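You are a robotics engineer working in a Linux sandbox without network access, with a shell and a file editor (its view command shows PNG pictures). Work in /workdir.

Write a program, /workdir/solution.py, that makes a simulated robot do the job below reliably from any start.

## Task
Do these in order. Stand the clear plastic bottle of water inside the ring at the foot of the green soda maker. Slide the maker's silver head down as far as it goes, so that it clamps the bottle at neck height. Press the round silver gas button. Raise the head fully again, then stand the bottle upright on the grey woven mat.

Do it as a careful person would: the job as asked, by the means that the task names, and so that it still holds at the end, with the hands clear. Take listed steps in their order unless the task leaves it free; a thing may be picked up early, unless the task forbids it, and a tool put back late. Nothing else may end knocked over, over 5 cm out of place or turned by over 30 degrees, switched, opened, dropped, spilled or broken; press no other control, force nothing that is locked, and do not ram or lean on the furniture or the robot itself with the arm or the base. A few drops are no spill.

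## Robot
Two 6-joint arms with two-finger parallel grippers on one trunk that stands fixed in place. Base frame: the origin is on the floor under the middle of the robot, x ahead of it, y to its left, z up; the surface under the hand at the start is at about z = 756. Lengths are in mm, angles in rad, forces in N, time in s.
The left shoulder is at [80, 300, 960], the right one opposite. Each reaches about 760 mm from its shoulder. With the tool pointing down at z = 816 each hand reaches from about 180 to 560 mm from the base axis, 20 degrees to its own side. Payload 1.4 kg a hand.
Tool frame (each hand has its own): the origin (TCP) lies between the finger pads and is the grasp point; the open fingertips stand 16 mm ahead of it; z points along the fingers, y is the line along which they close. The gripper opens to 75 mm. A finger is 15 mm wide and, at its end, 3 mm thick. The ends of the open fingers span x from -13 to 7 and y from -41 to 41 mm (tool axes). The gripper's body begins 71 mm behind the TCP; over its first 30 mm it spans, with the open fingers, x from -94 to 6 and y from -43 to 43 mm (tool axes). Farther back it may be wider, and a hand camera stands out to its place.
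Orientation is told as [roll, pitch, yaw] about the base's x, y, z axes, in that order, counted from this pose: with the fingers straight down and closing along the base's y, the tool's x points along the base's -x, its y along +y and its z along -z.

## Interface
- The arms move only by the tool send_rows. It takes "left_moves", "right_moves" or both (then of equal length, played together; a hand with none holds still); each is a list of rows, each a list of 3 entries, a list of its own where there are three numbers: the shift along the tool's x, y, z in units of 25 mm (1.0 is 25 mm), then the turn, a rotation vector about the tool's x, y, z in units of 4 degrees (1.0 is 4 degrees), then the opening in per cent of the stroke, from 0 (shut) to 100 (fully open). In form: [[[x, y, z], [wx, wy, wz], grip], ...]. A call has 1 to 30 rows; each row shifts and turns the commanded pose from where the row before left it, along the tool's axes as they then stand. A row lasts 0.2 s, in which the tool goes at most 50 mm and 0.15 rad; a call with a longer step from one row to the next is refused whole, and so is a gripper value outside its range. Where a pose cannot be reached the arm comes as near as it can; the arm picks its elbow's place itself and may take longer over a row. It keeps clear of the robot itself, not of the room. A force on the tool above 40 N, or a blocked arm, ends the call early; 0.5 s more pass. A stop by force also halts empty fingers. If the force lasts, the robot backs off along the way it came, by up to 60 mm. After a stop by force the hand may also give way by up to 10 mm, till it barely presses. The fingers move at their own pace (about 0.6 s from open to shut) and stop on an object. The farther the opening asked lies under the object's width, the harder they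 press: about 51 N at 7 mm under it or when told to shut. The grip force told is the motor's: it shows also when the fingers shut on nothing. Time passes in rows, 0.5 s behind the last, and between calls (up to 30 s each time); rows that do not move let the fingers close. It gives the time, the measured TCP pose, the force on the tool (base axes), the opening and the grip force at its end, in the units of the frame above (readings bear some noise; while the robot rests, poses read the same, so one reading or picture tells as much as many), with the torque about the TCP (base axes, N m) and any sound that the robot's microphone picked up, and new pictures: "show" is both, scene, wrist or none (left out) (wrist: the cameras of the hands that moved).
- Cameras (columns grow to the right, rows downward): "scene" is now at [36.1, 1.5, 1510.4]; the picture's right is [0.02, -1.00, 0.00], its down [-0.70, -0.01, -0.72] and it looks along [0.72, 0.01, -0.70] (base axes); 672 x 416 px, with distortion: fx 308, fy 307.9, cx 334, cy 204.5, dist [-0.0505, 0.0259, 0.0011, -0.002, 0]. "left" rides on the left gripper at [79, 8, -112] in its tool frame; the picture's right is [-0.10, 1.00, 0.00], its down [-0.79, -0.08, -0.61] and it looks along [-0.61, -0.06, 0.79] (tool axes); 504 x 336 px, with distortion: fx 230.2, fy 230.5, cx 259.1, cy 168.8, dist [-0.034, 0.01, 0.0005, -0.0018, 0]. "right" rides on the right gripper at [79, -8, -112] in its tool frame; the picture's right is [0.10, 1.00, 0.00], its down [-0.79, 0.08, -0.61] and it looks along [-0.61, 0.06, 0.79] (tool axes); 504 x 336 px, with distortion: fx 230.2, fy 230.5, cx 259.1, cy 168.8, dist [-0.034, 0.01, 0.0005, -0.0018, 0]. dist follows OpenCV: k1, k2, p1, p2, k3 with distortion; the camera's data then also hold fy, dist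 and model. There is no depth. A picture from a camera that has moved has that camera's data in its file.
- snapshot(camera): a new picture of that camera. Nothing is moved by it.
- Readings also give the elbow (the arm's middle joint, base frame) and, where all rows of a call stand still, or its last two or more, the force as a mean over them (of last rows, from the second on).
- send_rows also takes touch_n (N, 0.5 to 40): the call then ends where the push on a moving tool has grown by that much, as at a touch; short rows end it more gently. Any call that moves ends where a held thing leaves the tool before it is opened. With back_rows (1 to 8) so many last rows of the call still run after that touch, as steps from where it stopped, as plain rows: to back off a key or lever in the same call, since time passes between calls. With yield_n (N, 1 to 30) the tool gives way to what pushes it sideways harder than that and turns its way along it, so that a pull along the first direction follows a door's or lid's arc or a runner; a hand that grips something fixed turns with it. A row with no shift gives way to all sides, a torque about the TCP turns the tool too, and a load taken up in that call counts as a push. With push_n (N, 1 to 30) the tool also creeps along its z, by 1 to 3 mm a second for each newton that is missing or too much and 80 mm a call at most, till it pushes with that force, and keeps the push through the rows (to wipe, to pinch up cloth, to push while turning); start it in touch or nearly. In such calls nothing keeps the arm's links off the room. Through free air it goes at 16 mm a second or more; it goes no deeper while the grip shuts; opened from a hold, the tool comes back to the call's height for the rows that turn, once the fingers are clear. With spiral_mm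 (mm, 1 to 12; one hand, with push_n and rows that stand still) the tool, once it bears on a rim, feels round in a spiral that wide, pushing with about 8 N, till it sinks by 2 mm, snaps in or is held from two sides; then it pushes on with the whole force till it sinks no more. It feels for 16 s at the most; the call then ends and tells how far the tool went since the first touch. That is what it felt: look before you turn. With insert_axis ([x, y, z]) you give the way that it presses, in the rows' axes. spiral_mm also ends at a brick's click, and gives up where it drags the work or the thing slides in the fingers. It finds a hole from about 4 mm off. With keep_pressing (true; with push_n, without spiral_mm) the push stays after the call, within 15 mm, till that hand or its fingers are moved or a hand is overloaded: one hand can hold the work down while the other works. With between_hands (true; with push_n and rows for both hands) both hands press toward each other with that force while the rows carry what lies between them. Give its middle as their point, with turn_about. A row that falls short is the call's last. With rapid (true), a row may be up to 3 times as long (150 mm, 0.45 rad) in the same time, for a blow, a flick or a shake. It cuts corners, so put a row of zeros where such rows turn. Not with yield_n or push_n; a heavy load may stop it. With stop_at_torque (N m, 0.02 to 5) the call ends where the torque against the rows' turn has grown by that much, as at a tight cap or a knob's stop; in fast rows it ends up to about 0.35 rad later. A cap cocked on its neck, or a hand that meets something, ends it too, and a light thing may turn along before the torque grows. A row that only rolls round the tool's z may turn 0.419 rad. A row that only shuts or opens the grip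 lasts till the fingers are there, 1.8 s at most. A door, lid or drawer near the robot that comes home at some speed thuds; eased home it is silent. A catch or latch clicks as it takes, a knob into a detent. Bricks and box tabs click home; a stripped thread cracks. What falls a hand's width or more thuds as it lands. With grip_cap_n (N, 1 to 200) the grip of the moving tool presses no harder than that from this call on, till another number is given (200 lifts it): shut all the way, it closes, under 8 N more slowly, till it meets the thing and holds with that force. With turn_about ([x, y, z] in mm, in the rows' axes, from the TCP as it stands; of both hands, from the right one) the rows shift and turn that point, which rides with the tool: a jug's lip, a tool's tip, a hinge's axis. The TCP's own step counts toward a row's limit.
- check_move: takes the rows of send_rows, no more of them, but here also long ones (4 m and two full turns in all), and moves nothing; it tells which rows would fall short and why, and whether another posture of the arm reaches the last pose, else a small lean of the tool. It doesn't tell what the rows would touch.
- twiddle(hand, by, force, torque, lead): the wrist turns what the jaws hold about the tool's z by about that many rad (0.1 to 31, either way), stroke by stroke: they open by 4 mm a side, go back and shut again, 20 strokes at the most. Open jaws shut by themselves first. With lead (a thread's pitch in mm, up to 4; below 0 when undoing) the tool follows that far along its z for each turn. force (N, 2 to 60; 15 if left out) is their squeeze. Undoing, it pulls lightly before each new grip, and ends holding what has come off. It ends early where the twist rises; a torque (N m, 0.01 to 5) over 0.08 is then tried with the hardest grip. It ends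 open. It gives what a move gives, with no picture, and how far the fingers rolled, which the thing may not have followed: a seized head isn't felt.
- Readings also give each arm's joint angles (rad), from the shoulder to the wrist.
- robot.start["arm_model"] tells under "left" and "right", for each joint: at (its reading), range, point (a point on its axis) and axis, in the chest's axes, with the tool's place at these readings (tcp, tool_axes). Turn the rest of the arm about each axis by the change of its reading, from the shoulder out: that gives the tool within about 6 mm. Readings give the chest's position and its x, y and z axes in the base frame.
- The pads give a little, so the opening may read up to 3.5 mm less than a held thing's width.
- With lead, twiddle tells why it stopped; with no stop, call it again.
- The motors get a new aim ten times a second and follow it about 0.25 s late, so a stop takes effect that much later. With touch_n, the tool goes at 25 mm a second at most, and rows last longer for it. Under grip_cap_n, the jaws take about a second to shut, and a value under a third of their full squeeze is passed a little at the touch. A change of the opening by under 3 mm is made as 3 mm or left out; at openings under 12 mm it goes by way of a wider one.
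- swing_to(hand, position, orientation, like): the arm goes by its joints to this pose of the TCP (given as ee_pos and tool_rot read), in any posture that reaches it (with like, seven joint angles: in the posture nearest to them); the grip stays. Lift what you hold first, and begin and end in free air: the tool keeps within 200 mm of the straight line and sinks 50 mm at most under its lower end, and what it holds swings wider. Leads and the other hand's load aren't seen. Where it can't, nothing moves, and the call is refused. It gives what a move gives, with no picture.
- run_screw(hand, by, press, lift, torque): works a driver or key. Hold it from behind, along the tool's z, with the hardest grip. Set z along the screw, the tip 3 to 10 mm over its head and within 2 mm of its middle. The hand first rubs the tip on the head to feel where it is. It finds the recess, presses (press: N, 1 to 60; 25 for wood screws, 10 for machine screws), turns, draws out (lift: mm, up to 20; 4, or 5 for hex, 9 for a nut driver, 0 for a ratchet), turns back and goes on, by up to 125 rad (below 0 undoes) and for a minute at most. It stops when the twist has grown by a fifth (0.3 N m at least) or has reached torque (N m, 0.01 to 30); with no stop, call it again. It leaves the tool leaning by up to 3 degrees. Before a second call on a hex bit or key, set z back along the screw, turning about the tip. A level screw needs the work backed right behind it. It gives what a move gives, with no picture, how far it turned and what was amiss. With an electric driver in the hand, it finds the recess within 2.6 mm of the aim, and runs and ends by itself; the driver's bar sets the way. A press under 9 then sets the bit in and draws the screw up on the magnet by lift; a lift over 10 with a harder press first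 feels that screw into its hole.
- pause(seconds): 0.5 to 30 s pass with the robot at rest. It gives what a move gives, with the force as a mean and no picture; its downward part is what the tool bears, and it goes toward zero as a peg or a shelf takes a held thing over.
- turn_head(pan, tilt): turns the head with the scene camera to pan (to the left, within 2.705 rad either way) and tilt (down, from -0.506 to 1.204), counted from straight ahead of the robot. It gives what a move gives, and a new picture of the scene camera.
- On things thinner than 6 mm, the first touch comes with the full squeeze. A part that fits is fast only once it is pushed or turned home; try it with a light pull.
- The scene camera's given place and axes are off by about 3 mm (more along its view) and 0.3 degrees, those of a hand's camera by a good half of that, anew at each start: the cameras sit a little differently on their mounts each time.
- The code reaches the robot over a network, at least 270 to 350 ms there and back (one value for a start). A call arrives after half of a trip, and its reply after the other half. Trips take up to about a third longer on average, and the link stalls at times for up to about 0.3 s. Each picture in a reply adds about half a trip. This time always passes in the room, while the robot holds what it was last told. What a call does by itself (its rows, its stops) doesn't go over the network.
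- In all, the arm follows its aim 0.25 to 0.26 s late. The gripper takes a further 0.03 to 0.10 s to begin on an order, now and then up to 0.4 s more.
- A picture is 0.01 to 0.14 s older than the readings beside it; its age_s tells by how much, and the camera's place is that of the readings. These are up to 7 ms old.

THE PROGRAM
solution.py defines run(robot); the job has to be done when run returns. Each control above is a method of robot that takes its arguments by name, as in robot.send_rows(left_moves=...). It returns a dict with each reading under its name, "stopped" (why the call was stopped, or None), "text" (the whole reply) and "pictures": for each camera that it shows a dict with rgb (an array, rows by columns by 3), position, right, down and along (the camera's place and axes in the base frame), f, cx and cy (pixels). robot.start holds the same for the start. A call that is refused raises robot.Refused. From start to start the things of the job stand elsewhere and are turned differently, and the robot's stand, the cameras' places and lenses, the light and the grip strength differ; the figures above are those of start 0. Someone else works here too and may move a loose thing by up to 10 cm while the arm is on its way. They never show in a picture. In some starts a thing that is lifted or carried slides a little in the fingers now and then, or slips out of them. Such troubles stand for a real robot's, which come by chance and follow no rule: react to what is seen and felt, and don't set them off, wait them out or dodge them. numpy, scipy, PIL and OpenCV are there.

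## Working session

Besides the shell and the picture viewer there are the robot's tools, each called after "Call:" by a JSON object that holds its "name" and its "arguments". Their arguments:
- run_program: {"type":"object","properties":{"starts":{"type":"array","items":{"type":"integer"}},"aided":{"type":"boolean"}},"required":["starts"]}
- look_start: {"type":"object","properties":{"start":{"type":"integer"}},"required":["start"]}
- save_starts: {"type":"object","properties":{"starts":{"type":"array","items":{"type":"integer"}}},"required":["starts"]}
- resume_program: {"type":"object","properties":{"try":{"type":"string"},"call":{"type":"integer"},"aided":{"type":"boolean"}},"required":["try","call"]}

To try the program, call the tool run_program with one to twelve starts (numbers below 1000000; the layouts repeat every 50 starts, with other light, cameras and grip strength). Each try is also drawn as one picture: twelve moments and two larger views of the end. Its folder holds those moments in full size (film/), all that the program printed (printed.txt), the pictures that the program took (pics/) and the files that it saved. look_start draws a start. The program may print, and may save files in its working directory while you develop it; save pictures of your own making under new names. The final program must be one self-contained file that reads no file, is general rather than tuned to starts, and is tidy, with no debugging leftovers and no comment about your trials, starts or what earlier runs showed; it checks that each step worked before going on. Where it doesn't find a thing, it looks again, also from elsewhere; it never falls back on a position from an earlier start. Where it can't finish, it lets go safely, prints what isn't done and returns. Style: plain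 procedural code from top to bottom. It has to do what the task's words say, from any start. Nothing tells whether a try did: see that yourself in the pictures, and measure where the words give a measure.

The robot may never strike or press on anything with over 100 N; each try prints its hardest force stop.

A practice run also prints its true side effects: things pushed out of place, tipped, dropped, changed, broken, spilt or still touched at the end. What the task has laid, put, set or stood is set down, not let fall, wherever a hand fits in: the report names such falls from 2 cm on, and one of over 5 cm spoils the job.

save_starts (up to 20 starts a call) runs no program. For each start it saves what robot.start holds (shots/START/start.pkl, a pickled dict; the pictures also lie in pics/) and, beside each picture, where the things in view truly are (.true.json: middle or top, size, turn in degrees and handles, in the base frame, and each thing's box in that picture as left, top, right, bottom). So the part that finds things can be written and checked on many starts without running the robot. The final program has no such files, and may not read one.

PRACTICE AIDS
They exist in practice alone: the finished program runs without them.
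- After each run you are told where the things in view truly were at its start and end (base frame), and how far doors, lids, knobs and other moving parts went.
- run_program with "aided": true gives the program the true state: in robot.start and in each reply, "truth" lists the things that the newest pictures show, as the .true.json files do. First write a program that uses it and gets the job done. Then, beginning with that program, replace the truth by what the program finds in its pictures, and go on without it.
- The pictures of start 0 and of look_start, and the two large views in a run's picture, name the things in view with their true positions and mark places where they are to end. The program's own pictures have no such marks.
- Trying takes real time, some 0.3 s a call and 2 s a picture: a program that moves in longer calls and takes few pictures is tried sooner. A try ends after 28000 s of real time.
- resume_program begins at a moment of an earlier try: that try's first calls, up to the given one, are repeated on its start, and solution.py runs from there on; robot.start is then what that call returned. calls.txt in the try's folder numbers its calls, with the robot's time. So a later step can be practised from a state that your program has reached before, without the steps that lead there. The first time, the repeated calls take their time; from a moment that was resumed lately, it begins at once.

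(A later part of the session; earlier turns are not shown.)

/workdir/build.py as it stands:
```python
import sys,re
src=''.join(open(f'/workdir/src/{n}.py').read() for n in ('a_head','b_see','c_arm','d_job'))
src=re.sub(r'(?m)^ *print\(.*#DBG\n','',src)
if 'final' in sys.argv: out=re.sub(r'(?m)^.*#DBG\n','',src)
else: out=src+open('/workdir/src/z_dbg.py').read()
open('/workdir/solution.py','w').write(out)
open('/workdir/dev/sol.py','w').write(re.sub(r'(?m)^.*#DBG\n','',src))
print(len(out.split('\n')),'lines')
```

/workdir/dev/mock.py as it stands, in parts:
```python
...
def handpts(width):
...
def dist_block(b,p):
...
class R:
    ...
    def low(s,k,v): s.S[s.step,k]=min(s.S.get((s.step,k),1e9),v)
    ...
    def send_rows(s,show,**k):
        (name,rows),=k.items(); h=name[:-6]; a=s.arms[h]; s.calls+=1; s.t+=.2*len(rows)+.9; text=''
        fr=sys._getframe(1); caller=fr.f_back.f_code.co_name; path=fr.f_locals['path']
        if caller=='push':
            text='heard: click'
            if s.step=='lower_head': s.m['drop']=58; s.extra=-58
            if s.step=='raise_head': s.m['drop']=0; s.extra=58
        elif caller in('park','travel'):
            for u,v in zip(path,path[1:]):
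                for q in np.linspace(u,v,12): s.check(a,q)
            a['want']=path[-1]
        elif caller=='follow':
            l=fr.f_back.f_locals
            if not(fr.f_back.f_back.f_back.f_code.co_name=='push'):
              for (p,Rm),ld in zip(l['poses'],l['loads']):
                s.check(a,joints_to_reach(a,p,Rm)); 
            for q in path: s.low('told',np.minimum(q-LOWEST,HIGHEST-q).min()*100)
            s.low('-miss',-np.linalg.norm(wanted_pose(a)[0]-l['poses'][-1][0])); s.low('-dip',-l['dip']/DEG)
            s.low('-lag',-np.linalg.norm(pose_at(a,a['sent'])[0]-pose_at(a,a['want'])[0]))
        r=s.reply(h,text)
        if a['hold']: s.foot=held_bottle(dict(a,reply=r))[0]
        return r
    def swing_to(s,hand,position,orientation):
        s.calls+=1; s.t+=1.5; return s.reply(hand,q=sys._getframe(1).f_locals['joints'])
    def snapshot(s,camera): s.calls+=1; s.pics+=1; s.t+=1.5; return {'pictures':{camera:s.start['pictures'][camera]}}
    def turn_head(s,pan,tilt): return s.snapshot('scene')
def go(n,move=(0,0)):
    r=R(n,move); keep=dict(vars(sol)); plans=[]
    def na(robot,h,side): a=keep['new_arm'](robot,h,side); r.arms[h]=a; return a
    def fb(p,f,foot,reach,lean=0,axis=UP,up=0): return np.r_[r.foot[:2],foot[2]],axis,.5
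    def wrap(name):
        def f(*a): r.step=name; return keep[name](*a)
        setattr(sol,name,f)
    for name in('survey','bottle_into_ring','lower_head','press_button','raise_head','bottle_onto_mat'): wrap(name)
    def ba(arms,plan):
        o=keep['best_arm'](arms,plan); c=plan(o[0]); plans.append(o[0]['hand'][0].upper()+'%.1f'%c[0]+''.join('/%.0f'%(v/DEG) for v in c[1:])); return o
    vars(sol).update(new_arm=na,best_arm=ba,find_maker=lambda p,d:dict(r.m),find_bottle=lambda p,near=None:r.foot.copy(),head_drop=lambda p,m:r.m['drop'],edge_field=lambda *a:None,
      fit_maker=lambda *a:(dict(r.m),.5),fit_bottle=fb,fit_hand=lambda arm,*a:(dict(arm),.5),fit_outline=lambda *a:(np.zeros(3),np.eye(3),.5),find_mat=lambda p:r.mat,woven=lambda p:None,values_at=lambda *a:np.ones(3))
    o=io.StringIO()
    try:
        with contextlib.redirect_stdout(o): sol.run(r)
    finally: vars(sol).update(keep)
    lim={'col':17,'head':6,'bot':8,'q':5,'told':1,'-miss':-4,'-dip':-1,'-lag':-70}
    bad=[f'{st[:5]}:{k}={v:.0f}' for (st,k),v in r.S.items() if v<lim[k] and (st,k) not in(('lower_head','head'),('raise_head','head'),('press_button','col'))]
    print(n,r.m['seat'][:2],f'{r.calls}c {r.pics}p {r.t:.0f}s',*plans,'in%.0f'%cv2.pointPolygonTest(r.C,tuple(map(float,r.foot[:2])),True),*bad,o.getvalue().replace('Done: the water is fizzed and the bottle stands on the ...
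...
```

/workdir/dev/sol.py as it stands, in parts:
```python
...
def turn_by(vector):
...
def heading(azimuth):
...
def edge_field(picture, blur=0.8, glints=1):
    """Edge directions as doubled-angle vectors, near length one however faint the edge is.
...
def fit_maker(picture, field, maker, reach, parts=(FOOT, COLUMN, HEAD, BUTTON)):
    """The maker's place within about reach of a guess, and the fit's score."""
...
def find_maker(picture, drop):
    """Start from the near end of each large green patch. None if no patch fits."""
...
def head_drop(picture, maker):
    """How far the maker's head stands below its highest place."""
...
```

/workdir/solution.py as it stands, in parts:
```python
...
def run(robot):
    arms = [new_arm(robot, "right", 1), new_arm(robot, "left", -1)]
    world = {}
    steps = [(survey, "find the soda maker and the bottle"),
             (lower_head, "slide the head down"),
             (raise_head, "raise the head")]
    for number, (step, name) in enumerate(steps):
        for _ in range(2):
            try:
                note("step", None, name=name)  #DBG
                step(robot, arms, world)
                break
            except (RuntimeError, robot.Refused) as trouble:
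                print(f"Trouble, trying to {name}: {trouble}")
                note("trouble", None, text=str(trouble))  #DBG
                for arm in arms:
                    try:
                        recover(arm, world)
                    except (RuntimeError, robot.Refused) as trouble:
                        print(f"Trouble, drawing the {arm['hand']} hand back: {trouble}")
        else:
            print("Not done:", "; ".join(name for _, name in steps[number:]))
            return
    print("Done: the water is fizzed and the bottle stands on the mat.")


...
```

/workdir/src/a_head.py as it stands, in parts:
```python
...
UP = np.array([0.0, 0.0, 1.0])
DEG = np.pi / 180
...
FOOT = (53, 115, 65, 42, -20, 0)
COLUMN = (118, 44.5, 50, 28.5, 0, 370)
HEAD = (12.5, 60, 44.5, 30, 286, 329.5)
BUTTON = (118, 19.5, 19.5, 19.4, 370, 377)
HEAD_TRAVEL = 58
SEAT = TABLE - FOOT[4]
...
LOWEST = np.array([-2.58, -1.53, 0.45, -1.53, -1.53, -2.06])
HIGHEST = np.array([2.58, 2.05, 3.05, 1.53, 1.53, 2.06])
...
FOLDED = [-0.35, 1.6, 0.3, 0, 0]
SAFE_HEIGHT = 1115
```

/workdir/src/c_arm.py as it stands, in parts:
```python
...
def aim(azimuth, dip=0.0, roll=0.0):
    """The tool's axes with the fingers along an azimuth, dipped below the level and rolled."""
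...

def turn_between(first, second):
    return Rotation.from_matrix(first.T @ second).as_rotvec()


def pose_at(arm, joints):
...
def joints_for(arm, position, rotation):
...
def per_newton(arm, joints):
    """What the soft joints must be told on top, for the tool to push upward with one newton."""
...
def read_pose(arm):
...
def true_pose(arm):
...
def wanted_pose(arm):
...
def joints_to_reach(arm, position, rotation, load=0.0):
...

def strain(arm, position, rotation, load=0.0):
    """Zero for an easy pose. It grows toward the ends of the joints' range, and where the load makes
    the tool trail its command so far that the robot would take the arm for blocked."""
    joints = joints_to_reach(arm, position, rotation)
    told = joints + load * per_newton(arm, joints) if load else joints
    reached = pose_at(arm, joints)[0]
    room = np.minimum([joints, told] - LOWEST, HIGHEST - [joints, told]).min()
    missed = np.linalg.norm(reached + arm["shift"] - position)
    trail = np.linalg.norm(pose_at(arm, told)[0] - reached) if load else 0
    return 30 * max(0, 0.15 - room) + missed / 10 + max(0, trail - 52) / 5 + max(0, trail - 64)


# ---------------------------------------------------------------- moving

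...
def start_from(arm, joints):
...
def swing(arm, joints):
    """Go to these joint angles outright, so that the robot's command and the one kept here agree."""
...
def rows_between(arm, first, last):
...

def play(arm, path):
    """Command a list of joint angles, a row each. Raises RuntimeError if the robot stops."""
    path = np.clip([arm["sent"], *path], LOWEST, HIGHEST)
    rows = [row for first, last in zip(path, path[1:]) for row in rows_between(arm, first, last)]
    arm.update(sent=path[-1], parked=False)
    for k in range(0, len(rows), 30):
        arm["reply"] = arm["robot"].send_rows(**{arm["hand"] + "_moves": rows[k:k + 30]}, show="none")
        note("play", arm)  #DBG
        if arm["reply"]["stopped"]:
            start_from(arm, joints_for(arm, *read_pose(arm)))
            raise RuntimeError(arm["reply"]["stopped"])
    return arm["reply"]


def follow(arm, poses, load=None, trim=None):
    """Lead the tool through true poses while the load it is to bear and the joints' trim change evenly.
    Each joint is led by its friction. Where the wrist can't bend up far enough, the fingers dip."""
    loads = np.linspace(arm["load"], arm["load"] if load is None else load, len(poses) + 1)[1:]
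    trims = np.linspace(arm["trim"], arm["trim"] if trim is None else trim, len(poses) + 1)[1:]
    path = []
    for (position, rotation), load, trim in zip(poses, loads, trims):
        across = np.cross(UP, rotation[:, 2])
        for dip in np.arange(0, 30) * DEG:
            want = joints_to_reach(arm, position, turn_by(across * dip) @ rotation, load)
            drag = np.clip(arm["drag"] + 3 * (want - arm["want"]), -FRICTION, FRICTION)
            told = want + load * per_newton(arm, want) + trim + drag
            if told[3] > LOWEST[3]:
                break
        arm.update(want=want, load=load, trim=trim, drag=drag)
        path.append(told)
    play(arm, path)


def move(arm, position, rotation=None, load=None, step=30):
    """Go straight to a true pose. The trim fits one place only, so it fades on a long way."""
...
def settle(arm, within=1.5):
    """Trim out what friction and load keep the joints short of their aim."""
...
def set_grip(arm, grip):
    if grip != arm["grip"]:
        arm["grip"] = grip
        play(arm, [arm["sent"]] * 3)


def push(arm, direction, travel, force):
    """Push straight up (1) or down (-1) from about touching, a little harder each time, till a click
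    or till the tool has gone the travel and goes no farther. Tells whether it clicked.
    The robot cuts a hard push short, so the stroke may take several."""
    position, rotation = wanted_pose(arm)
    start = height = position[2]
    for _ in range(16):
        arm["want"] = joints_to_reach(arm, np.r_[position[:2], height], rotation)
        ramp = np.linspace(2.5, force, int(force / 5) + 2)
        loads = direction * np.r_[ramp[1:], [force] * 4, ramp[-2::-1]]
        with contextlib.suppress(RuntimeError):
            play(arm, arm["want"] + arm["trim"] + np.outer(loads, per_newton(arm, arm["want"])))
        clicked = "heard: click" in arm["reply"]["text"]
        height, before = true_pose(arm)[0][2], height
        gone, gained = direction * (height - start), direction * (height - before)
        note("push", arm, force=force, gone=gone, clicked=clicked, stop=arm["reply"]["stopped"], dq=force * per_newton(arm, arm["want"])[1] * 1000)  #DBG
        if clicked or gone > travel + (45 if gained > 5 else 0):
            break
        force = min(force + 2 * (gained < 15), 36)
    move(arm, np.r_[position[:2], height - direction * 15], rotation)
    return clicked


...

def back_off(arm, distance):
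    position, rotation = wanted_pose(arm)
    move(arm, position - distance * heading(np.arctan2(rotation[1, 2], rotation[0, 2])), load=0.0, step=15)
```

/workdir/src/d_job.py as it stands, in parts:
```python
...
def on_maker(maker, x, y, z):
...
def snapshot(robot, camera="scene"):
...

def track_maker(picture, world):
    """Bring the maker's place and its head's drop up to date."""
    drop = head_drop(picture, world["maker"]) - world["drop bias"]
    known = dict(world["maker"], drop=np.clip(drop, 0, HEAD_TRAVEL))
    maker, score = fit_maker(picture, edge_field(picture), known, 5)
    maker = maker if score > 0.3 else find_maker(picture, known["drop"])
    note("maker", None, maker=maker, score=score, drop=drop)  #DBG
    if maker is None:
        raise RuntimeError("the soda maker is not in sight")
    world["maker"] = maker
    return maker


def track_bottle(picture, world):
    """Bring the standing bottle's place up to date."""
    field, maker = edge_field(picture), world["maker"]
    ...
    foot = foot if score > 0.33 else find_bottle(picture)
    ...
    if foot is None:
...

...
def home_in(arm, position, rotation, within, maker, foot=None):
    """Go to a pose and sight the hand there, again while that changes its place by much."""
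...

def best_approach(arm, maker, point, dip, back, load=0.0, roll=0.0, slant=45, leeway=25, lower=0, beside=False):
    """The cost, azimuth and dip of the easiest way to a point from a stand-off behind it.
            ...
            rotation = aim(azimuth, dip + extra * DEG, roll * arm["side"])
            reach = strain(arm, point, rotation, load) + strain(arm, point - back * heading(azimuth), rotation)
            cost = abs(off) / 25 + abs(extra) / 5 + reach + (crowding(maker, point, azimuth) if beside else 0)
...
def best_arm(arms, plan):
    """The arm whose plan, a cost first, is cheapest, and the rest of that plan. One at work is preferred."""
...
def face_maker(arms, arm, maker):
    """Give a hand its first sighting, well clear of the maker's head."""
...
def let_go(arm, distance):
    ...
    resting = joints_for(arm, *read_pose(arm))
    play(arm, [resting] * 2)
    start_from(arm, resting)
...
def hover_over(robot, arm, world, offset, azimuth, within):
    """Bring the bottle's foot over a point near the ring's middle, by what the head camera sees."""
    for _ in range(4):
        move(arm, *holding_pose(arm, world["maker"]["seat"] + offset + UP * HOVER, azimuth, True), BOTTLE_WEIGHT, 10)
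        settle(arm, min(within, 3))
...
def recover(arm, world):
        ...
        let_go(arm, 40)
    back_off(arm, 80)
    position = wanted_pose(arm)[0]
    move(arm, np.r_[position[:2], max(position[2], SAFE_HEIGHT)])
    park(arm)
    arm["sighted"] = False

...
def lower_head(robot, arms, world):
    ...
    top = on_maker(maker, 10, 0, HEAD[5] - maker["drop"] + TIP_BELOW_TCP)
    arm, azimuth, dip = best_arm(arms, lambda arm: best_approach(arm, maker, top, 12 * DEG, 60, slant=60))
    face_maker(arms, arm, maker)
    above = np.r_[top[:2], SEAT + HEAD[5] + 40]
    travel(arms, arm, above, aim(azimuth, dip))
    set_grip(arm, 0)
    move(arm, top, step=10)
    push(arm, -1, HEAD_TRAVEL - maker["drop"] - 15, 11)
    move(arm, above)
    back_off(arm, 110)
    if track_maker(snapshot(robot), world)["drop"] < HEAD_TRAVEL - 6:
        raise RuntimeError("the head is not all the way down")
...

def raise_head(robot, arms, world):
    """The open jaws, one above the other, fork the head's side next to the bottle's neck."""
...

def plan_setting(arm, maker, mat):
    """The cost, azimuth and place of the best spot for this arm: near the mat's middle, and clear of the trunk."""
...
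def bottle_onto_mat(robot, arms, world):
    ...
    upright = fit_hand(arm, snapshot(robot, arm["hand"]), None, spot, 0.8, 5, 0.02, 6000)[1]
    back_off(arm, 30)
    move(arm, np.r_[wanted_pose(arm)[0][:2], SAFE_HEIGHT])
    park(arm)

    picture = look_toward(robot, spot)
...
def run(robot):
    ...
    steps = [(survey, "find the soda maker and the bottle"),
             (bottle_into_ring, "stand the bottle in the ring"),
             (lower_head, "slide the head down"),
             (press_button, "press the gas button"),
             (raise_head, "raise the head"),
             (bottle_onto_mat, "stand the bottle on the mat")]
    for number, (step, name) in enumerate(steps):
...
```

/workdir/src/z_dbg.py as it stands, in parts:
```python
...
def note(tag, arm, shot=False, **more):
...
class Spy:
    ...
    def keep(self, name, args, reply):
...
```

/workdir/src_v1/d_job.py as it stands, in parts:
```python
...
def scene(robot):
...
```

View /workdir/runs/019_start63/film.png

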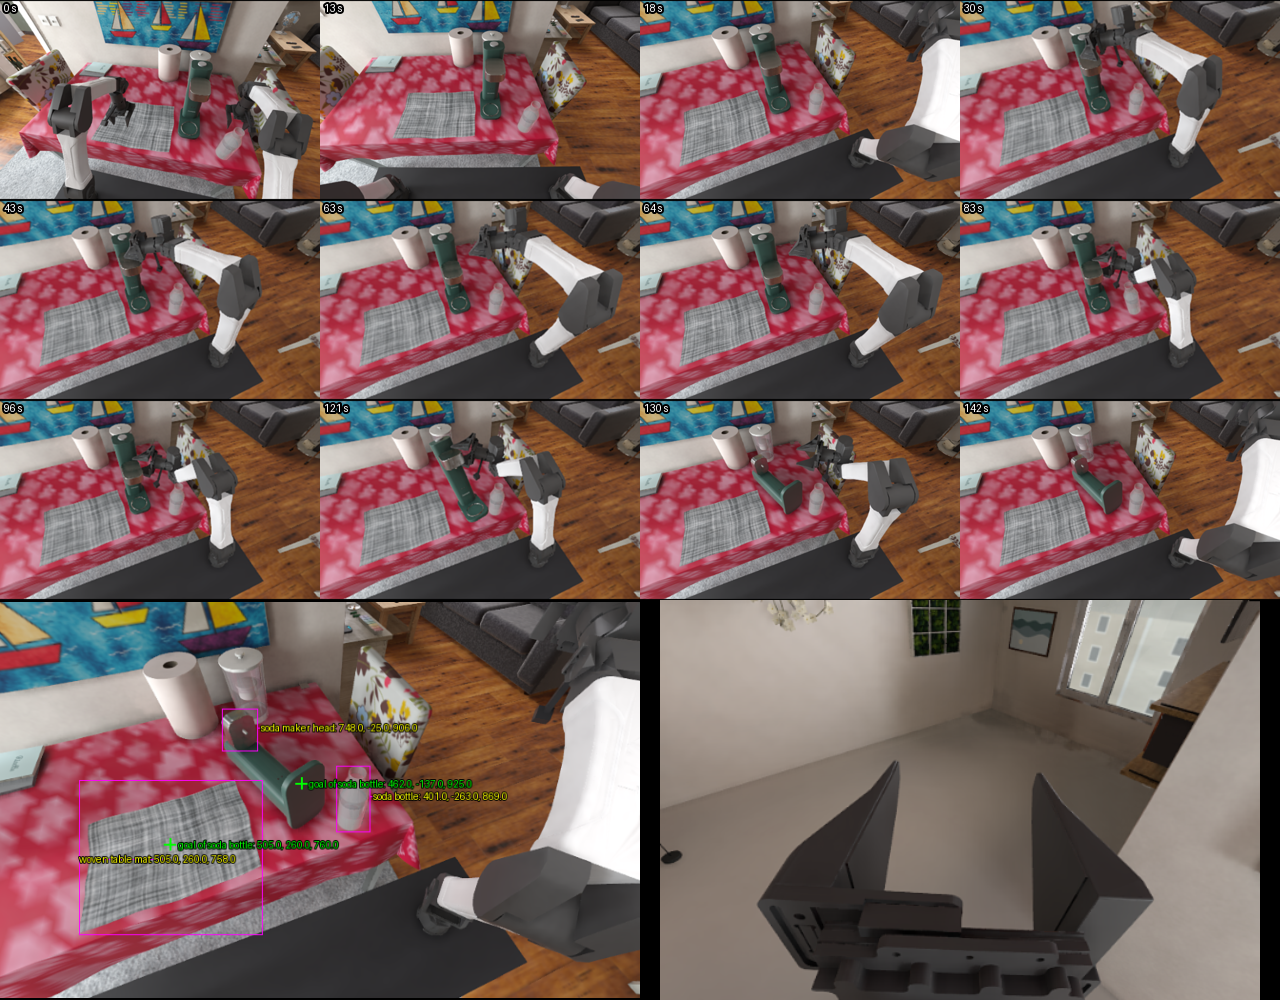

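```bash
cd /workdir/dev; cat > y6.py <<'E'
from mock import *
np.set_printoptions(precision=2,suppress=True)
def fingerpts(w):
    P=[]
    for z in np.linspace(16,-71,30):
        t=3+(16-z)*.2
        for y in (-w/2-t,w/2+t):
            P+=[[x,y,z] for x in np.linspace(-13-(16-z)*.93,7,14)]
    return np.array(P)
H=np.r_[handpts(0),fingerpts(0)]
def botd(L):
    r=np.interp(L[:,2],[0,150,199,225],[40,40,22,22]); return (np.linalg.norm(L[:,:2],axis=1)-r)[L[:,2]<225].min()
side=-1
arm=dict(shoulder=np.array([60,-300*side,960.]),shift=np.zeros(3),turn=np.eye(3),side=side)
for roll in (90,-90,0):
 for dip in (25,35,45):
  for az in (35,50,65,80):
    R_=aim(side*az*DEG,dip*DEG,side*roll*DEG); tip=np.array([46,-side*44,0.]); p=tip-16*R_[:,2]+UP*3
    L=H@R_.T+p; o=[]
    for seat in ((562,-20),(512,-120),(512,-20),(562,-120)):
        P=p+np.r_[seat,SEAT]; q=joints_for(arm,P,R_); o.append('%.1f/%.1f'%(strain(arm,P,R_),strain(arm,P+UP*25-60*heading(side*az*DEG),R_)))
    pn=per_newton(arm,q)
    print(roll,dip,az,'col %.0f bot %.0f table %.0f'%(dist_block(COLUMN,L).min(),botd(L),L[L[:,1]*-side>66,2].min()+20),*o,q,pn*1e3)
E
python y6.py; cd ..; python - <<'E'
import cv2,glob
f=sorted(glob.glob('runs/014_start3/pics/*scene.png'))
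im=cv2.imread(f[3]); print(len(f))
cv2.imwrite('v/a.png',cv2.resize(im[100:260,200:400],None,fx=5,fy=5,interpolation=cv2.INTER_CUBIC))
E
```

```text
90 25 35 col 29 bot 15 table 21 0.0/0.0 0.0/0.0 0.0/0.0 0.0/0.0 [-0.51  1.14  1.48 -0.61 -0.09 -1.53] [  0.    -7.84  -4.84 -19.35  -2.25  -3.59]
90 25 50 col 26 bot 17 table 21 0.0/0.0 0.0/0.0 0.0/0.0 0.0/0.0 [-0.44  1.2   1.31 -0.47 -0.39 -1.38] [  0.    -7.78  -4.7  -16.73  -4.3   -3.59]
90 25 65 col 23 bot 17 table 21 0.0/0.0 0.0/0.0 0.0/0.0 0.0/0.0 [-0.38  1.33  1.   -0.19 -0.67 -1.19] [  0.    -7.72  -4.52 -12.96  -6.61  -3.59]
90 25 80 col 20 bot 17 table 21 1.0/0.0 0.0/0.0 0.0/0.0 11.9/0.0 [-0.35  1.67  0.24  0.41 -0.9  -0.94] [ 0.   -7.57 -4.29 -8.37 -9.44 -3.59]
90 35 35 col 29 bot 15 table 24 0.0/0.0 0.0/0.0 0.0/0.0 0.0/0.0 [-0.51  1.1   1.35 -0.27 -0.08 -1.52] [  0.    -7.86  -4.92 -17.46  -2.96  -3.25]
90 35 50 col 25 bot 17 table 25 0.0/0.0 0.0/0.0 0.0/0.0 0.0/0.0 [-0.45  1.18  1.18 -0.13 -0.34 -1.32] [  0.    -7.81  -4.76 -15.    -5.31  -3.25]
90 35 65 col 22 bot 16 table 27 0.0/0.0 0.0/0.0 0.0/0.0 0.0/0.0 [-0.4   1.35  0.8   0.18 -0.58 -1.09] [  0.    -7.77  -4.55 -11.44  -7.72  -3.25]
90 35 80 col 19 bot 17 table 28 11.5/2.0 0.0/0.0 0.0/0.0 13.5/11.0 [-0.37  1.6   0.24  0.66 -0.77 -0.82] [  0.    -7.42  -4.13  -7.08 -10.16  -3.25]
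90 45 35 col 28 bot 2 table 26 0.0/0.0 0.0/0.0 0.0/0.0 0.0/0.0 [-0.52  1.13  1.13  0.09 -0.07 -1.5 ] [  0.    -7.89  -4.9  -15.03  -3.5   -2.8 ]
90 45 50 col 25 bot 17 table 28 0.0/0.0 0.0/0.0 0.0/0.0 0.0/0.0 [-0.46  1.24  0.91  0.25 -0.29 -1.27] [  0.    -7.85  -4.73 -12.79  -5.82  -2.8 ]
90 45 65 col 22 bot 16 table 29 0.0/0.0 0.0/0.0 0.0/0.0 11.2/0.0 [-0.42  1.56  0.24  0.7  -0.48 -1.02] [ 0.   -7.77 -4.47 -9.59 -7.96 -2.8 ]
90 45 80 col 17 bot 17 table 31 13.0/11.5 7.1/0.0 0.0/0.0 15.4/12.9 [-0.4   1.55  0.24  0.86 -0.63 -0.74] [-0.   -7.24 -3.94 -5.72 -9.78 -2.8 ]
-90 25 35 col 29 bot -17 table 21 0.0/0.0 0.0/0.0 0.0/0.0 0.0/0.0 [-0.69  1.14  1.48 -0.61  0.07  1.54] [  0.    -7.85  -4.85 -19.48   2.11   3.59]
-90 25 50 col 28 bot -4 table 21 0.0/0.0 0.0/0.0 0.0/0.0 0.0/0.0 [-0.6   1.12  1.53 -0.62 -0.25  1.69] [  0.    -7.88  -4.92 -20.33   0.03   3.59]
-90 25 65 col 26 bot 6 table 21 2.5/5.0 0.0/0.0 1.7/4.3 0.0/0.1 [-0.51  1.13  1.46 -0.5  -0.56  1.87] [  0.    -7.87  -4.88 -19.27  -2.41   3.59]
-90 25 80 col 25 bot 12 table 21 12.5/17.7 5.0/8.1 11.4/16.9 6.2/9.3 [-0.43  1.2   1.26 -0.2  -0.84  2.12] [  0.    -7.84  -4.76 -16.3   -5.69   3.59]
-90 35 35 col 29 bot -21 table 33 0.0/0.0 0.0/0.0 0.0/0.0 0.0/0.0 [-0.68  1.1   1.36 -0.28  0.06  1.53] [  0.    -7.87  -4.93 -17.59   2.79   3.25]
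-90 35 50 col 27 bot -8 table 30 0.0/0.0 0.0/0.0 0.0/0.0 0.0/0.0 [-0.61  1.08  1.41 -0.29 -0.22  1.73] [  0.    -7.9   -5.   -18.45   0.32   3.25]
-90 35 65 col 26 bot 4 table 29 5.6/8.3 0.1/1.7 4.6/7.4 1.2/2.9 [-0.53  1.1   1.34 -0.16 -0.49  1.95] [  0.    -7.9   -4.96 -17.56  -2.49   3.25]
-90 35 80 col 25 bot 11 table 29 15.9/20.5 8.4/11.6 14.8/19.7 9.7/12.9 [-0.46  1.18  1.12  0.14 -0.72  2.23] [  0.    -7.88  -4.82 -14.87  -5.85   3.25]
-90 45 35 col 29 bot -27 table 40 0.0/0.0 0.0/0.0 0.0/0.0 0.0/0.0 [-0.68  1.13  1.14  0.09  0.05  1.52] [  0.    -7.89  -4.91 -15.15   3.33   2.8 ]
-90 45 50 col 27 bot -12 table 36 0.0/0.6 0.0/0.0 0.0/0.0 0.0/0.0 [-0.62  1.1   1.21  0.07 -0.18  1.75] [  0.    -7.92  -4.99 -16.04   0.8    2.8 ]
-90 45 65 col 26 bot 0 table 34 7.6/10.3 1.7/3.4 6.5/9.3 3.0/4.7 [-0.55  1.12  1.14  0.19 -0.4   2.01] [  0.    -7.93  -4.96 -15.41  -2.01   2.8 ]
-90 45 80 col 25 bot 9 table 34 17.6/21.6 10.5/13.5 16.5/20.7 11.9/14.8 [-0.49  1.22  0.91  0.46 -0.59  2.31] [  0.    -7.92  -4.82 -13.23  -5.11   2.8 ]
0 25 35 col 26 bot -7 table -23 0.0/0.0 0.0/0.0 0.0/0.0 0.0/0.0 [-0.6   1.08  1.4  -0.47 -0.01  0.01] [  0.    -7.88  -4.96 -18.14  -0.06   0.  ]
0 25 50 col 26 bot 8 table -23 0.0/0.0 0.0/0.0 0.0/0.0 0.0/0.0 [-0.53  1.1   1.35 -0.42 -0.31  0.15] [  0.    -7.86  -4.92 -17.35  -1.82   0.  ]
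0 25 65 col 26 bot 19 table -23 0.0/0.0 0.0/0.0 0.0/0.0 0.0/0.0 [-0.46  1.17  1.18 -0.24 -0.6   0.32] [  0.    -7.84  -4.8  -15.21  -3.83   0.  ]
0 25 80 col 26 bot 18 table -23 0.0/0.0 0.0/0.0 0.0/0.0 0.0/0.0 [-0.42  1.32  0.82  0.13 -0.85  0.56] [  0.    -7.81  -4.62 -11.87  -6.42   0.  ]
0 35 35 col 24 bot -20 table 2 0.0/0.0 0.0/0.0 0.0/0.0 0.0/0.0 [-0.6   1.1   1.19 -0.11 -0.01  0.01] [  0.    -7.89  -4.95 -15.63  -0.07   0.  ]
0 35 50 col 24 bot -10 table 2 0.0/0.0 0.0/0.0 0.0/0.0 0.0/0.0 [-0.54  1.13  1.13 -0.05 -0.27  0.2 ] [  0.    -7.89  -4.9  -14.98  -1.97   0.  ]
0 35 65 col 24 bot 2 table 2 0.0/0.0 0.0/0.0 0.0/0.0 0.0/0.0 [-0.49  1.21  0.94  0.14 -0.52  0.41] [  0.    -7.87  -4.78 -13.14  -4.02   0.  ]
0 35 80 col 21 bot 14 table 2 0.0/0.0 0.0/0.0 0.0/0.0 10.9/0.0 [-0.45  1.54  0.24  0.67 -0.73  0.67] [  0.    -7.85  -4.56 -10.21  -6.32   0.  ]
0 45 35 col 22 bot -19 table 27 0.0/0.0 0.0/0.0 0.0/0.0 0.0/0.0 [-0.6   1.23  0.82  0.31 -0.01  0.01] [  0.    -7.92  -4.81 -12.66  -0.06   0.  ]
0 45 50 col 20 bot -19 table 27 0.0/0.0 0.0/0.0 0.0/0.0 0.0/0.0 [-0.56  1.26  0.73  0.38 -0.22  0.23] [  0.    -7.91  -4.77 -12.14  -1.79   0.  ]
0 45 65 col 11 bot -17 table 27 0.0/0.0 0.0/0.0 0.0/0.0 10.8/0.0 [-0.52  1.5   0.24  0.72 -0.42  0.47] [  0.    -7.91  -4.61 -10.68  -3.56   0.  ]
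0 45 80 col -0 bot -8 table 27 1.8/0.0 0.0/0.0 0.0/0.0 13.5/5.9 [-0.48  1.49  0.24  0.86 -0.59  0.74] [ 0.   -7.58 -4.29 -8.35 -5.33  0.  ]
40
```

View /workdir/v/a.png

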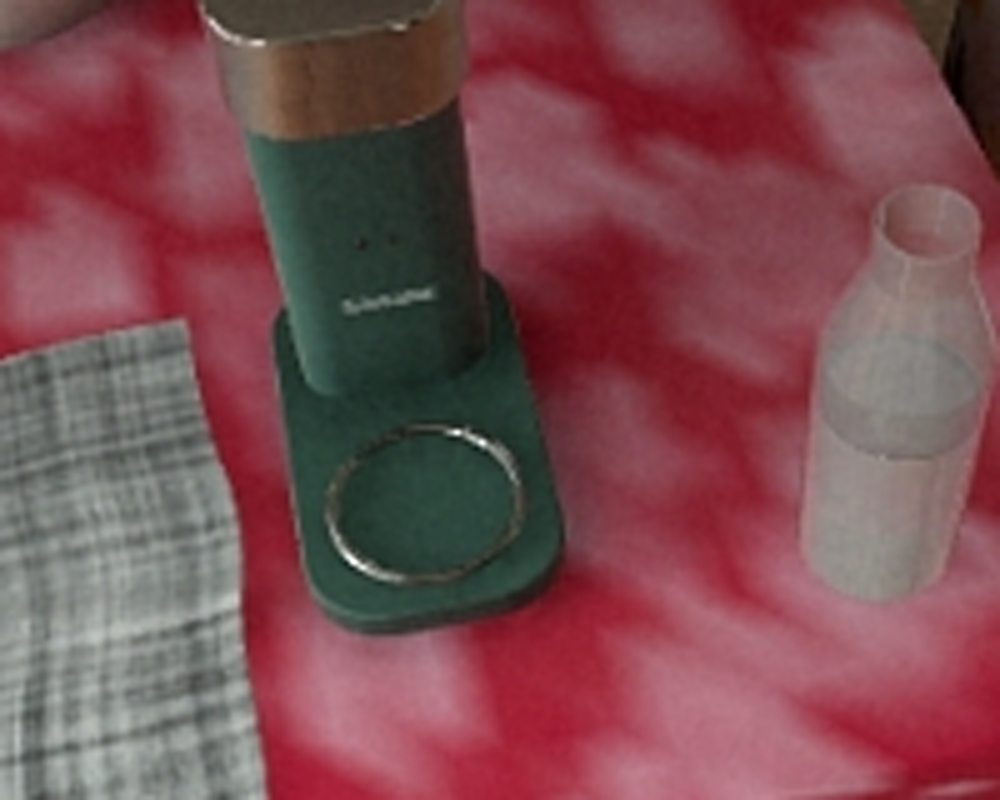

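```bash
cd /workdir/dev; cat > y5.py <<'E'
from mock import *
np.set_printoptions(precision=2,suppress=True)
def fingerpts(w):
    P=[]
    for z in np.linspace(16,-71,30):
        t=3+(16-z)*.2
        for y in (-w/2-t,w/2+t,-w/2,w/2):
            P+=[[x,y,z] for x in np.linspace(-13-(16-z)*.93,7,14)]
    return np.array(P)
arm=dict(shoulder=np.array([60,-300,960.]),shift=np.zeros(3),turn=np.eye(3),side=1)
H=np.r_[handpts(75),fingerpts(75)]
for seat in ((562,-20),(512,-120)):
  m=dict(seat=np.r_[seat,SEAT],yaw=0,drop=58); h=(HEAD[4]+HEAD[5])/2-58
  print(seat)
  for az in (45,55,65):
   for x,y in ((32,-28),(35,-22),(36,-18)):
    a=az*DEG; R_=aim(a,-7*DEG,np.pi/2); p=on_maker(m,x,y,h)
    q=joints_for(arm,p+UP*15,R_); pn=per_newton(arm,q)
    L=H@R_.T+p-m['seat']
    r=np.interp(L[:,2],[0,150,199,225],[40,40,22,22]); bot=(np.linalg.norm(L[:,:2],axis=1)-r)[L[:,2]<225].min()
    hd=dist_block(HEAD[:4]+(HEAD[4]-58,HEAD[5]-58),L)
    print(az,x,y,'tip',(p+16*R_[:,2]-3*R_[:,0]-m['seat'])[:2].round(),'q',q,'told',(q+33*pn)[[1,3]],'col %.0f bot %.0f head up %.0f dn %.0f'%(dist_block(COLUMN,L).min(),bot,hd[L[:,2]>h].min(),hd[L[:,2]<h].min()))
E
python y5.py
```

```text
(562, -20)
45 32 -28 tip [ 45. -19.] q [ 0.23  0.68  1.78 -1.04  0.55  1.65] told [ 0.45 -1.61] col 18 bot 13 head up 12 dn 14
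45 35 -22 tip [ 48. -13.] q [ 0.24  0.7   1.76 -1.03  0.54  1.64] told [ 0.47 -1.6 ] col 15 bot 11 head up 11 dn 14
45 36 -18 tip [49. -9.] q [ 0.25  0.7   1.75 -1.02  0.53  1.64] told [ 0.47 -1.6 ] col 14 bot 9 head up 10 dn 14
55 32 -28 tip [ 44. -17.] q [ 0.19  0.76  1.65 -1.01  0.76  1.69] told [ 0.54 -1.49] col 18 bot 13 head up 13 dn 14
55 35 -22 tip [ 47. -11.] q [ 0.2   0.78  1.62 -1.    0.75  1.69] told [ 0.55 -1.48] col 14 bot 12 head up 12 dn 14
55 36 -18 tip [48. -7.] q [ 0.21  0.78  1.61 -0.99  0.74  1.68] told [ 0.55 -1.48] col 12 bot 11 head up 11 dn 14
65 32 -28 tip [ 41. -15.] q [ 0.16  0.86  1.48 -0.98  0.96  1.75] told [ 0.63 -1.37] col 16 bot 12 head up 13 dn 14
65 35 -22 tip [44. -9.] q [ 0.18  0.87  1.45 -0.96  0.95  1.74] told [ 0.65 -1.36] col 11 bot 12 head up 12 dn 14
65 36 -18 tip [45. -5.] q [ 0.18  0.88  1.44 -0.96  0.94  1.74] told [ 0.65 -1.35] col 9 bot 11 head up 12 dn 14
(512, -120)
45 32 -28 tip [ 45. -19.] q [ 0.01  0.51  2.1  -1.21  0.77  1.69] told [ 0.32 -1.69] col 18 bot 13 head up 12 dn 14
45 35 -22 tip [ 48. -13.] q [ 0.03  0.52  2.08 -1.2   0.75  1.69] told [ 0.33 -1.69] col 15 bot 11 head up 11 dn 14
45 36 -18 tip [49. -9.] q [ 0.04  0.52  2.08 -1.2   0.74  1.68] told [ 0.33 -1.69] col 14 bot 9 head up 10 dn 14
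55 32 -28 tip [ 44. -17.] q [-0.02  0.6   1.97 -1.21  0.97  1.75] told [ 0.41 -1.6 ] col 18 bot 13 head up 13 dn 14
55 35 -22 tip [ 47. -11.] q [-0.01  0.61  1.95 -1.2   0.95  1.75] told [ 0.41 -1.59] col 14 bot 12 head up 12 dn 14
55 36 -18 tip [48. -7.] q [ 0.    0.61  1.95 -1.19  0.95  1.74] told [ 0.42 -1.59] col 12 bot 11 head up 11 dn 14
65 32 -28 tip [ 41. -15.] q [-0.04  0.7   1.81 -1.25  1.15  1.85] told [ 0.51 -1.53] col 16 bot 12 head up 13 dn 14
65 35 -22 tip [44. -9.] q [-0.02  0.71  1.79 -1.23  1.14  1.84] told [ 0.52 -1.52] col 11 bot 12 head up 12 dn 14
65 36 -18 tip [45. -5.] q [-0.01  0.71  1.79 -1.22  1.13  1.84] told [ 0.52 -1.52] col 9 bot 11 head up 12 dn 14
```

```bash
cd /workdir; python - <<'E'
import re
p='src/c_arm.py'; s=open(p).read()
a=s.index('def strain('); b=s.index('# ---------------------------------------------------------------- moving')
s=s[:a]+'''def strain(arm, position, rotation, load=0.0, shove=0.0):
    """Zero for an easy pose. It grows toward the ends of the joints' range, and where a lasting load or
    a brief shove makes the arm trail its command so far that the robot would take it for blocked."""
    joints = joints_to_reach(arm, position, rotation)
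    told = joints + (load + shove) * per_newton(arm, joints) if load or shove else joints
    reached = pose_at(arm, joints)[0]
    room = np.minimum([joints, told] - LOWEST, HIGHEST - [joints, told]).min()
    missed = np.linalg.norm(reached + arm["shift"] - position)
    trail = np.linalg.norm(pose_at(arm, told)[0] - reached) if load else 0
    blocked = max(0, trail - 52) / 5 + max(0, trail - 64) + 100 * max(0, abs(told - joints)[1] - 0.16)
    return 30 * max(0, 0.15 - room) + missed / 10 + blocked


'''+s[b:]
a=s.index('def play('); b=s.index('def follow(')
s=s[:a]+'''def play(*parts):
    """Command one arm or both, each given with a list of joint angles, a row each.
    Raises RuntimeError if the robot stops."""
    rows = {}
    for arm, path in parts:
        path = np.clip([arm["sent"], *path], LOWEST, HIGHEST)
        rows[arm["hand"]] = [row for first, last in zip(path, path[1:]) for row in rows_between(arm, first, last)]
        arm.update(sent=path[-1], parked=False)
    count = max(map(len, rows.values()))
    for arm, _ in parts:
        rows[arm["hand"]] += [[[0, 0, 0], [0, 0, 0], arm["grip"]]] * (count - len(rows[arm["hand"]]))
    for k in range(0, count, 30):
        reply = parts[0][0]["robot"].send_rows(**{hand + "_moves": rows[hand][k:k + 30] for hand in rows}, show="none")
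        for arm, _ in parts:
            arm["reply"] = reply
            note("play", arm)  #DBG
            if reply["stopped"]:
                start_from(arm, joints_for(arm, *read_pose(arm)))
        if reply["stopped"]:
            raise RuntimeError(reply["stopped"])


'''+s[b:]
a=s.index('def push('); b=s.index('def back_off(')
s=s[:a]+'''def push(arm, direction, travel, force, helpers=()):
    """Push straight up (1) or down (-1) from about touching, a little harder each time, till a click
    or till the tool has gone the travel and goes no farther. A helper bears down meanwhile.
    The robot cuts a hard push short, so a stroke may take several. Tells whether it clicked."""
    position, rotation = wanted_pose(arm)
    start = height = position[2]
    for _ in range(16):
        arm["want"] = joints_to_reach(arm, np.r_[position[:2], height], rotation)
        ramp = np.linspace(2.5, force, int(force / 5) + 2)
        loads = np.r_[ramp[1:], [force] * 4, ramp[-2::-1]]
        parts = [(arm, direction * loads)] + [(helper, -1 - 0.55 * loads) for helper in helpers]
        with contextlib.suppress(RuntimeError):
            play(*[(each, each["want"] + each["trim"] + np.outer(its, per_newton(each, each["want"]))) for each, its in parts])
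        clicked = "heard: click" in arm["reply"]["text"]
        height, before = true_pose(arm)[0][2], height
        gone, gained = direction * (height - start), direction * (height - before)
        note("push", arm, force=force, gone=gone, clicked=clicked, stop=arm["reply"]["stopped"], hp=[true_pose(h)[0] for h in helpers], hf=[np.array(h["reply"][h["hand"] + "_ft_force"]) for h in helpers])  #DBG
        if clicked or gone > travel + (25 if gained > 5 else 0):
            break
        force = min(force + 3 * (gained < 15), 36)
    move(arm, np.r_[position[:2], start + direction * (min(gone, travel + 15) - 15)], rotation)
    return clicked


def park(arm):
    """Fold the arm high up and turn it to its own side, out of the picture."""
    if arm["parked"]:
        return
    if read_pose(arm)[0][2] < 1050:
        play((arm, [arm["sent"] - [0, 0.7, 0, 0, 0, 0]]))
    play((arm, [np.r_[arm["sent"][0], FOLDED]]))
    swing(arm, np.r_[-0.8 * arm["side"], FOLDED])
    arm["parked"] = True


def overhead(position, rotation):
    """The pose at the safe height over a pose. The fingers dip little there, or it would be out of reach."""
    excess = max(0, -np.arcsin(rotation[2, 2]) - 12 * DEG)
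    return np.r_[position[:2], max(position[2], SAFE_HEIGHT)], turn_by(excess * heading(azimuth_of(rotation) - np.pi / 2)) @ rotation


def travel(arms, arm, position, rotation):
    """Bring a hand over a pose at the safe height, with the other of these arms parked."""
    for other in arms:
        if other is not arm:
            park(other)
    above, rotation = overhead(position, rotation)
    if arm["parked"]:
        arm["want"] = joints_to_reach(arm, above, rotation)
        play((arm, [np.r_[arm["want"][0], FOLDED], arm["want"]]))
    else:
        here, here_rotation = wanted_pose(arm)
        move(arm, *overhead(np.r_[here[:2], max(here[2], above[2])], here_rotation))
        move(arm, above, rotation)


def withdraw(arm, distance):
    """Draw the hand back, then up, and park it."""
    back_off(arm, distance)
    move(arm, *overhead(*wanted_pose(arm)))
    park(arm)


'''+s[b:]
s=s.replace('heading(np.arctan2(rotation[1, 2], rotation[0, 2]))','heading(azimuth_of(rotation))')
s=s.replace('def turn_between(','''def azimuth_of(rotation):
    return np.arctan2(rotation[1, 2], rotation[0, 2])


def turn_between(''')
s=s.replace('    play(arm, path)\n','    play((arm, path))\n').replace('play(arm, [arm["sent"]] * 3)','play((arm, [arm["sent"]] * 3))')
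open(p,'w').write(s)

p='src/d_job.py'; s=open(p).read()
s=s.replace('play(arm, [resting] * 2)','play((arm, [resting] * 2))')
s=s.replace('np.arctan2(rotation[1, 2], rotation[0, 2])','azimuth_of(rotation)')
s=s.replace('''    back_off(arm, 80)
    position = wanted_pose(arm)[0]
    move(arm, np.r_[position[:2], max(position[2], SAFE_HEIGHT)])
    park(arm)
''','''    withdraw(arm, 80)
''')
s=s.replace('''    back_off(arm, 30)
    move(arm, np.r_[wanted_pose(arm)[0][:2], SAFE_HEIGHT])
    park(arm)
''','''    withdraw(arm, 30)
''')
s=s.replace('load=0.0, roll=0.0, slant=45,','load=0.0, shove=0.0, roll=0.0, slant=45,').replace('reach = strain(arm, point, rotation, load) +','reach = strain(arm, point, rotation, load, shove) +')
s=s.replace('best_approach(arm, maker, top, 12 * DEG, 60, slant=60))','best_approach(arm, maker, top, 12 * DEG, 60, shove=-23, slant=60))')
s=s.replace('''    travel(arms, arm, above, aim(azimuth, dip))
    set_grip(arm, 0)
    move(arm, top, step=10)
    push(arm, -1, HEAD_TRAVEL - maker["drop"] - 15, 11)
    move(arm, above)
    back_off(arm, 110)
    if track_maker(snapshot(robot), world)["drop"] < HEAD_TRAVEL - 6:''','''    travel(arms, arm, above, aim(azimuth, dip))
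    set_grip(arm, 0)
    move(arm, top, aim(azimuth, dip), step=10)
    clicked = push(arm, -1, HEAD_TRAVEL - maker["drop"] - 12, 12)
    move(arm, above)
    back_off(arm, 110)
    if track_maker(snapshot(robot), world)["drop"] < HEAD_TRAVEL - (10 if clicked else 4):''')
a=s.index('def raise_head('); b=s.index('def plan_setting(')
s=s[:a]+'''def steady_maker(arms, arm, maker):
    """Lay shut fingertips on the maker's foot, between the ring and the column. Tells whether they reach there."""
    tip = on_maker(maker, 49, -41 * arm["side"], 3)
    cost, azimuth, dip = best_approach(arm, maker, tip, 35 * DEG, 70, shove=-18, roll=np.pi / 2, slant=55, leeway=15, lower=10)
    note("plan", arm, cost=cost, rest=[azimuth / DEG, dip / DEG])  #DBG
    if cost > 8:
        return False
    rotation = aim(azimuth, dip, arm["side"] * np.pi / 2)
    position = tip - 16 * rotation[:, 2]
    stand_off = position + UP * 35 - 65 * heading(azimuth)
    face_maker(arms, arm, maker)
    travel(arms, arm, stand_off - 50 * heading(azimuth), rotation)
    set_grip(arm, 0)
    move(arm, stand_off + UP * 20 - 50 * heading(azimuth), rotation)
    home_in(arm, stand_off, rotation, 12, maker)
    move(arm, position + UP * 20, rotation, step=12)
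    settle(arm, 3)
    move(arm, position, rotation, step=6)
    return True


def plan_fork(arm, maker):
    point = on_maker(maker, 33, -26 * arm["side"], (HEAD[4] + HEAD[5]) / 2 - maker["drop"])
    return *best_approach(arm, maker, point, -5 * DEG, 110, shove=30, roll=np.pi / 2, slant=55, leeway=15), point


def raise_head(robot, arms, world):
    """One hand's open jaws, one above the other, fork the head's side next to the bottle's neck.
    The other hand holds the maker down, which would tip otherwise."""
    maker = track_maker(snapshot(robot), world)
    arm, azimuth, dip, fork = best_arm(arms, lambda arm: plan_fork(arm, maker))
    rotation = aim(azimuth, dip, arm["side"] * np.pi / 2)
    face_maker(arms, arm, maker)
    helpers = [other for other in arms if other is not arm and steady_maker(arms, other, maker)]
    travel([arm] if helpers else arms, arm, fork - 110 * heading(azimuth), rotation)
    set_grip(arm, 100)
    home_in(arm, fork - 110 * heading(azimuth), rotation, 14, maker)
    home_in(arm, fork - 65 * heading(azimuth), rotation, 8, maker)
    move(arm, fork, rotation, step=10)
    settle(arm, 3)
    note("forked", arm, shot=True)  #DBG
    move(arm, fork + UP * 15, step=6)
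    clicked = push(arm, 1, maker["drop"] - 12, 18, helpers)
    back_off(arm, 120)
    for helper in helpers:
        move(helper, wanted_pose(helper)[0] + UP * 30, step=10)
        withdraw(helper, 110)
    if track_maker(snapshot(robot), world)["drop"] > (10 if clicked else 4):
        raise RuntimeError("the head is not all the way up")


'''+s[b:]
a=s.index('def track_maker('); b=s.index('def track_bottle(')
s=s[:a]+'''def track_maker(picture, world):
    """Bring the maker's place and its head's drop up to date."""
    maker, score = fit_maker(picture, edge_field(picture), world["maker"], 5, (FOOT, COLUMN, BUTTON))
    maker = maker if score > 0.35 else find_maker(picture, maker["drop"])
    if maker is None:
        raise RuntimeError("the soda maker is not in sight")
    drop = np.clip(head_drop(picture, maker) - world["drop bias"], 0, HEAD_TRAVEL)
    world["maker"] = fit_maker(picture, edge_field(picture), dict(maker, drop=drop), 2)[0]
    note("maker", None, maker=world["maker"], score=score, drop=head_drop(picture, maker) - world["drop bias"])  #DBG
    return world["maker"]


'''+s[b:]
open(p,'w').write(s)
E
python - <<'E'
p='/workdir/dev/mock.py'; s=open(p).read()
s=s.replace("""        (name,rows),=k.items(); h=name[:-6]; a=s.arms[h]; s.calls+=1""","""        (name,rows),*more=k.items(); h=name[:-6]; a=s.arms[h]; s.calls+=1""")
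s=s.replace("""        r=s.reply(h,text)
""","""        r=s.reply(h,text)
        if more: r.update(s.reply(more[0][0][:-6],text))
        if caller=='push':
            for aa,pp in fr.f_locals['parts']:
                for q in aa['want']+np.outer([33*fr.f_back.f_locals['direction'] if aa is a else -19],per_newton(aa,aa['want'])): s.low('ptold',np.minimum(q-LOWEST,HIGHEST-q).min()*100)
""").replace("'told':1,","'told':1,'ptold':0,").replace("for v in c[1:]))","for v in c[1:3]))")
s=s.replace("    vars(sol).update(new_arm=na,","    def sm(*a): o=keep['steady_maker'](*a); plans.append('H%d/%.0f/%.0f'%(o,azimuth_of(wanted_pose(a[1])[1])/DEG,-np.arcsin(wanted_pose(a[1])[1][2,2])/DEG)); return o\n    vars(sol).update(steady_maker=sm,new_arm=na,")
open(p,'w').write(s)
E
python build.py; cd dev; python mock.py 0 1 3 8 9 11 17 32 42
```

```text
1120 lines
0 [512. -70.] 133c 41p 260s R1.2 R0.0/60/12 R0.0/45/12 R2.8/65/-3 H1/-55/35 L1.8 in153 raise:col=17 
1 [ 512. -120.] 133c 41p 259s R1.0 R0.0/60/12 R0.0/45/12 R1.9/60/-3 H1/-55/35 L2.9 in162 
3 [562. -20.] 133c 41p 259s R1.4 R0.0/60/12 R1.6/35/6 R4.9/60/-5 H1/-55/35 L1.3 in160 
8 [512. -20.] 133c 41p 261s R2.2 R0.0/60/12 R0.0/45/12 R3.5/70/-5 H1/-55/35 L1.6 in162 raise:col=14 bottl:q=4 
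9 [562. -70.] 133c 41p 260s R1.6 R0.0/60/12 R0.8/35/10 R4.1/60/-5 H1/-55/35 L2.3 in155 
11 [ 562. -120.] 133c 41p 260s R0.8 R0.0/60/12 R0.4/35/12 R3.4/60/-5 H1/-55/35 L3.4 in160 
17 [412. 313.] 136c 42p 272s L3.0 L0.0/-15/12 L0.0/0/12 L1.8/-15/3 H0/-46/-1 L6.6 in113 bottl:q=-149 bottl:told=0 bottl:-dip=-2 bottl:-lag=-75 lower:q=-2 lower:told=0 bottl:head=3 bottl:q=-121 bottl:told=0 
32 [512. -70.] 132c 41p 263s L2.4 L0.3/-60/12 L1.2/-45/6 R2.8/65/-3 H1/-55/35 L1.8 in153 raise:col=17 
42 [512. -20.] 131c 41p 258s L2.5 L0.0/-60/12 L0.2/-40/12 L4.2/-70/-5 H1/55/35 L1.6 in162 raise:col=14 bottl:q=4 
```

```bash
cd /workdir; sed -i 's/shove=30, roll=np.pi \/ 2, slant=55, leeway=15/shove=30, roll=np.pi \/ 2, slant=55, leeway=10/' src/d_job.py; cat > dev/headonly.py <<'E'
s=open('/workdir/solution.py').read()
s=s.replace('''             (bottle_into_ring, "stand the bottle in the ring"),\n''','').replace('''             (press_button, "press the gas button"),\n''','').replace('''(raise_head, "raise the head"),\n             (bottle_onto_mat, "stand the bottle on the mat")]''','''(raise_head, "raise the head")]''').replace('''for _ in range(4):
            try:''','''for _ in range(2):
            try:''')
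open('/workdir/solution.py','w').write(s)
E
python build.py; python dev/headonly.py
```

```text
1120 lines
```

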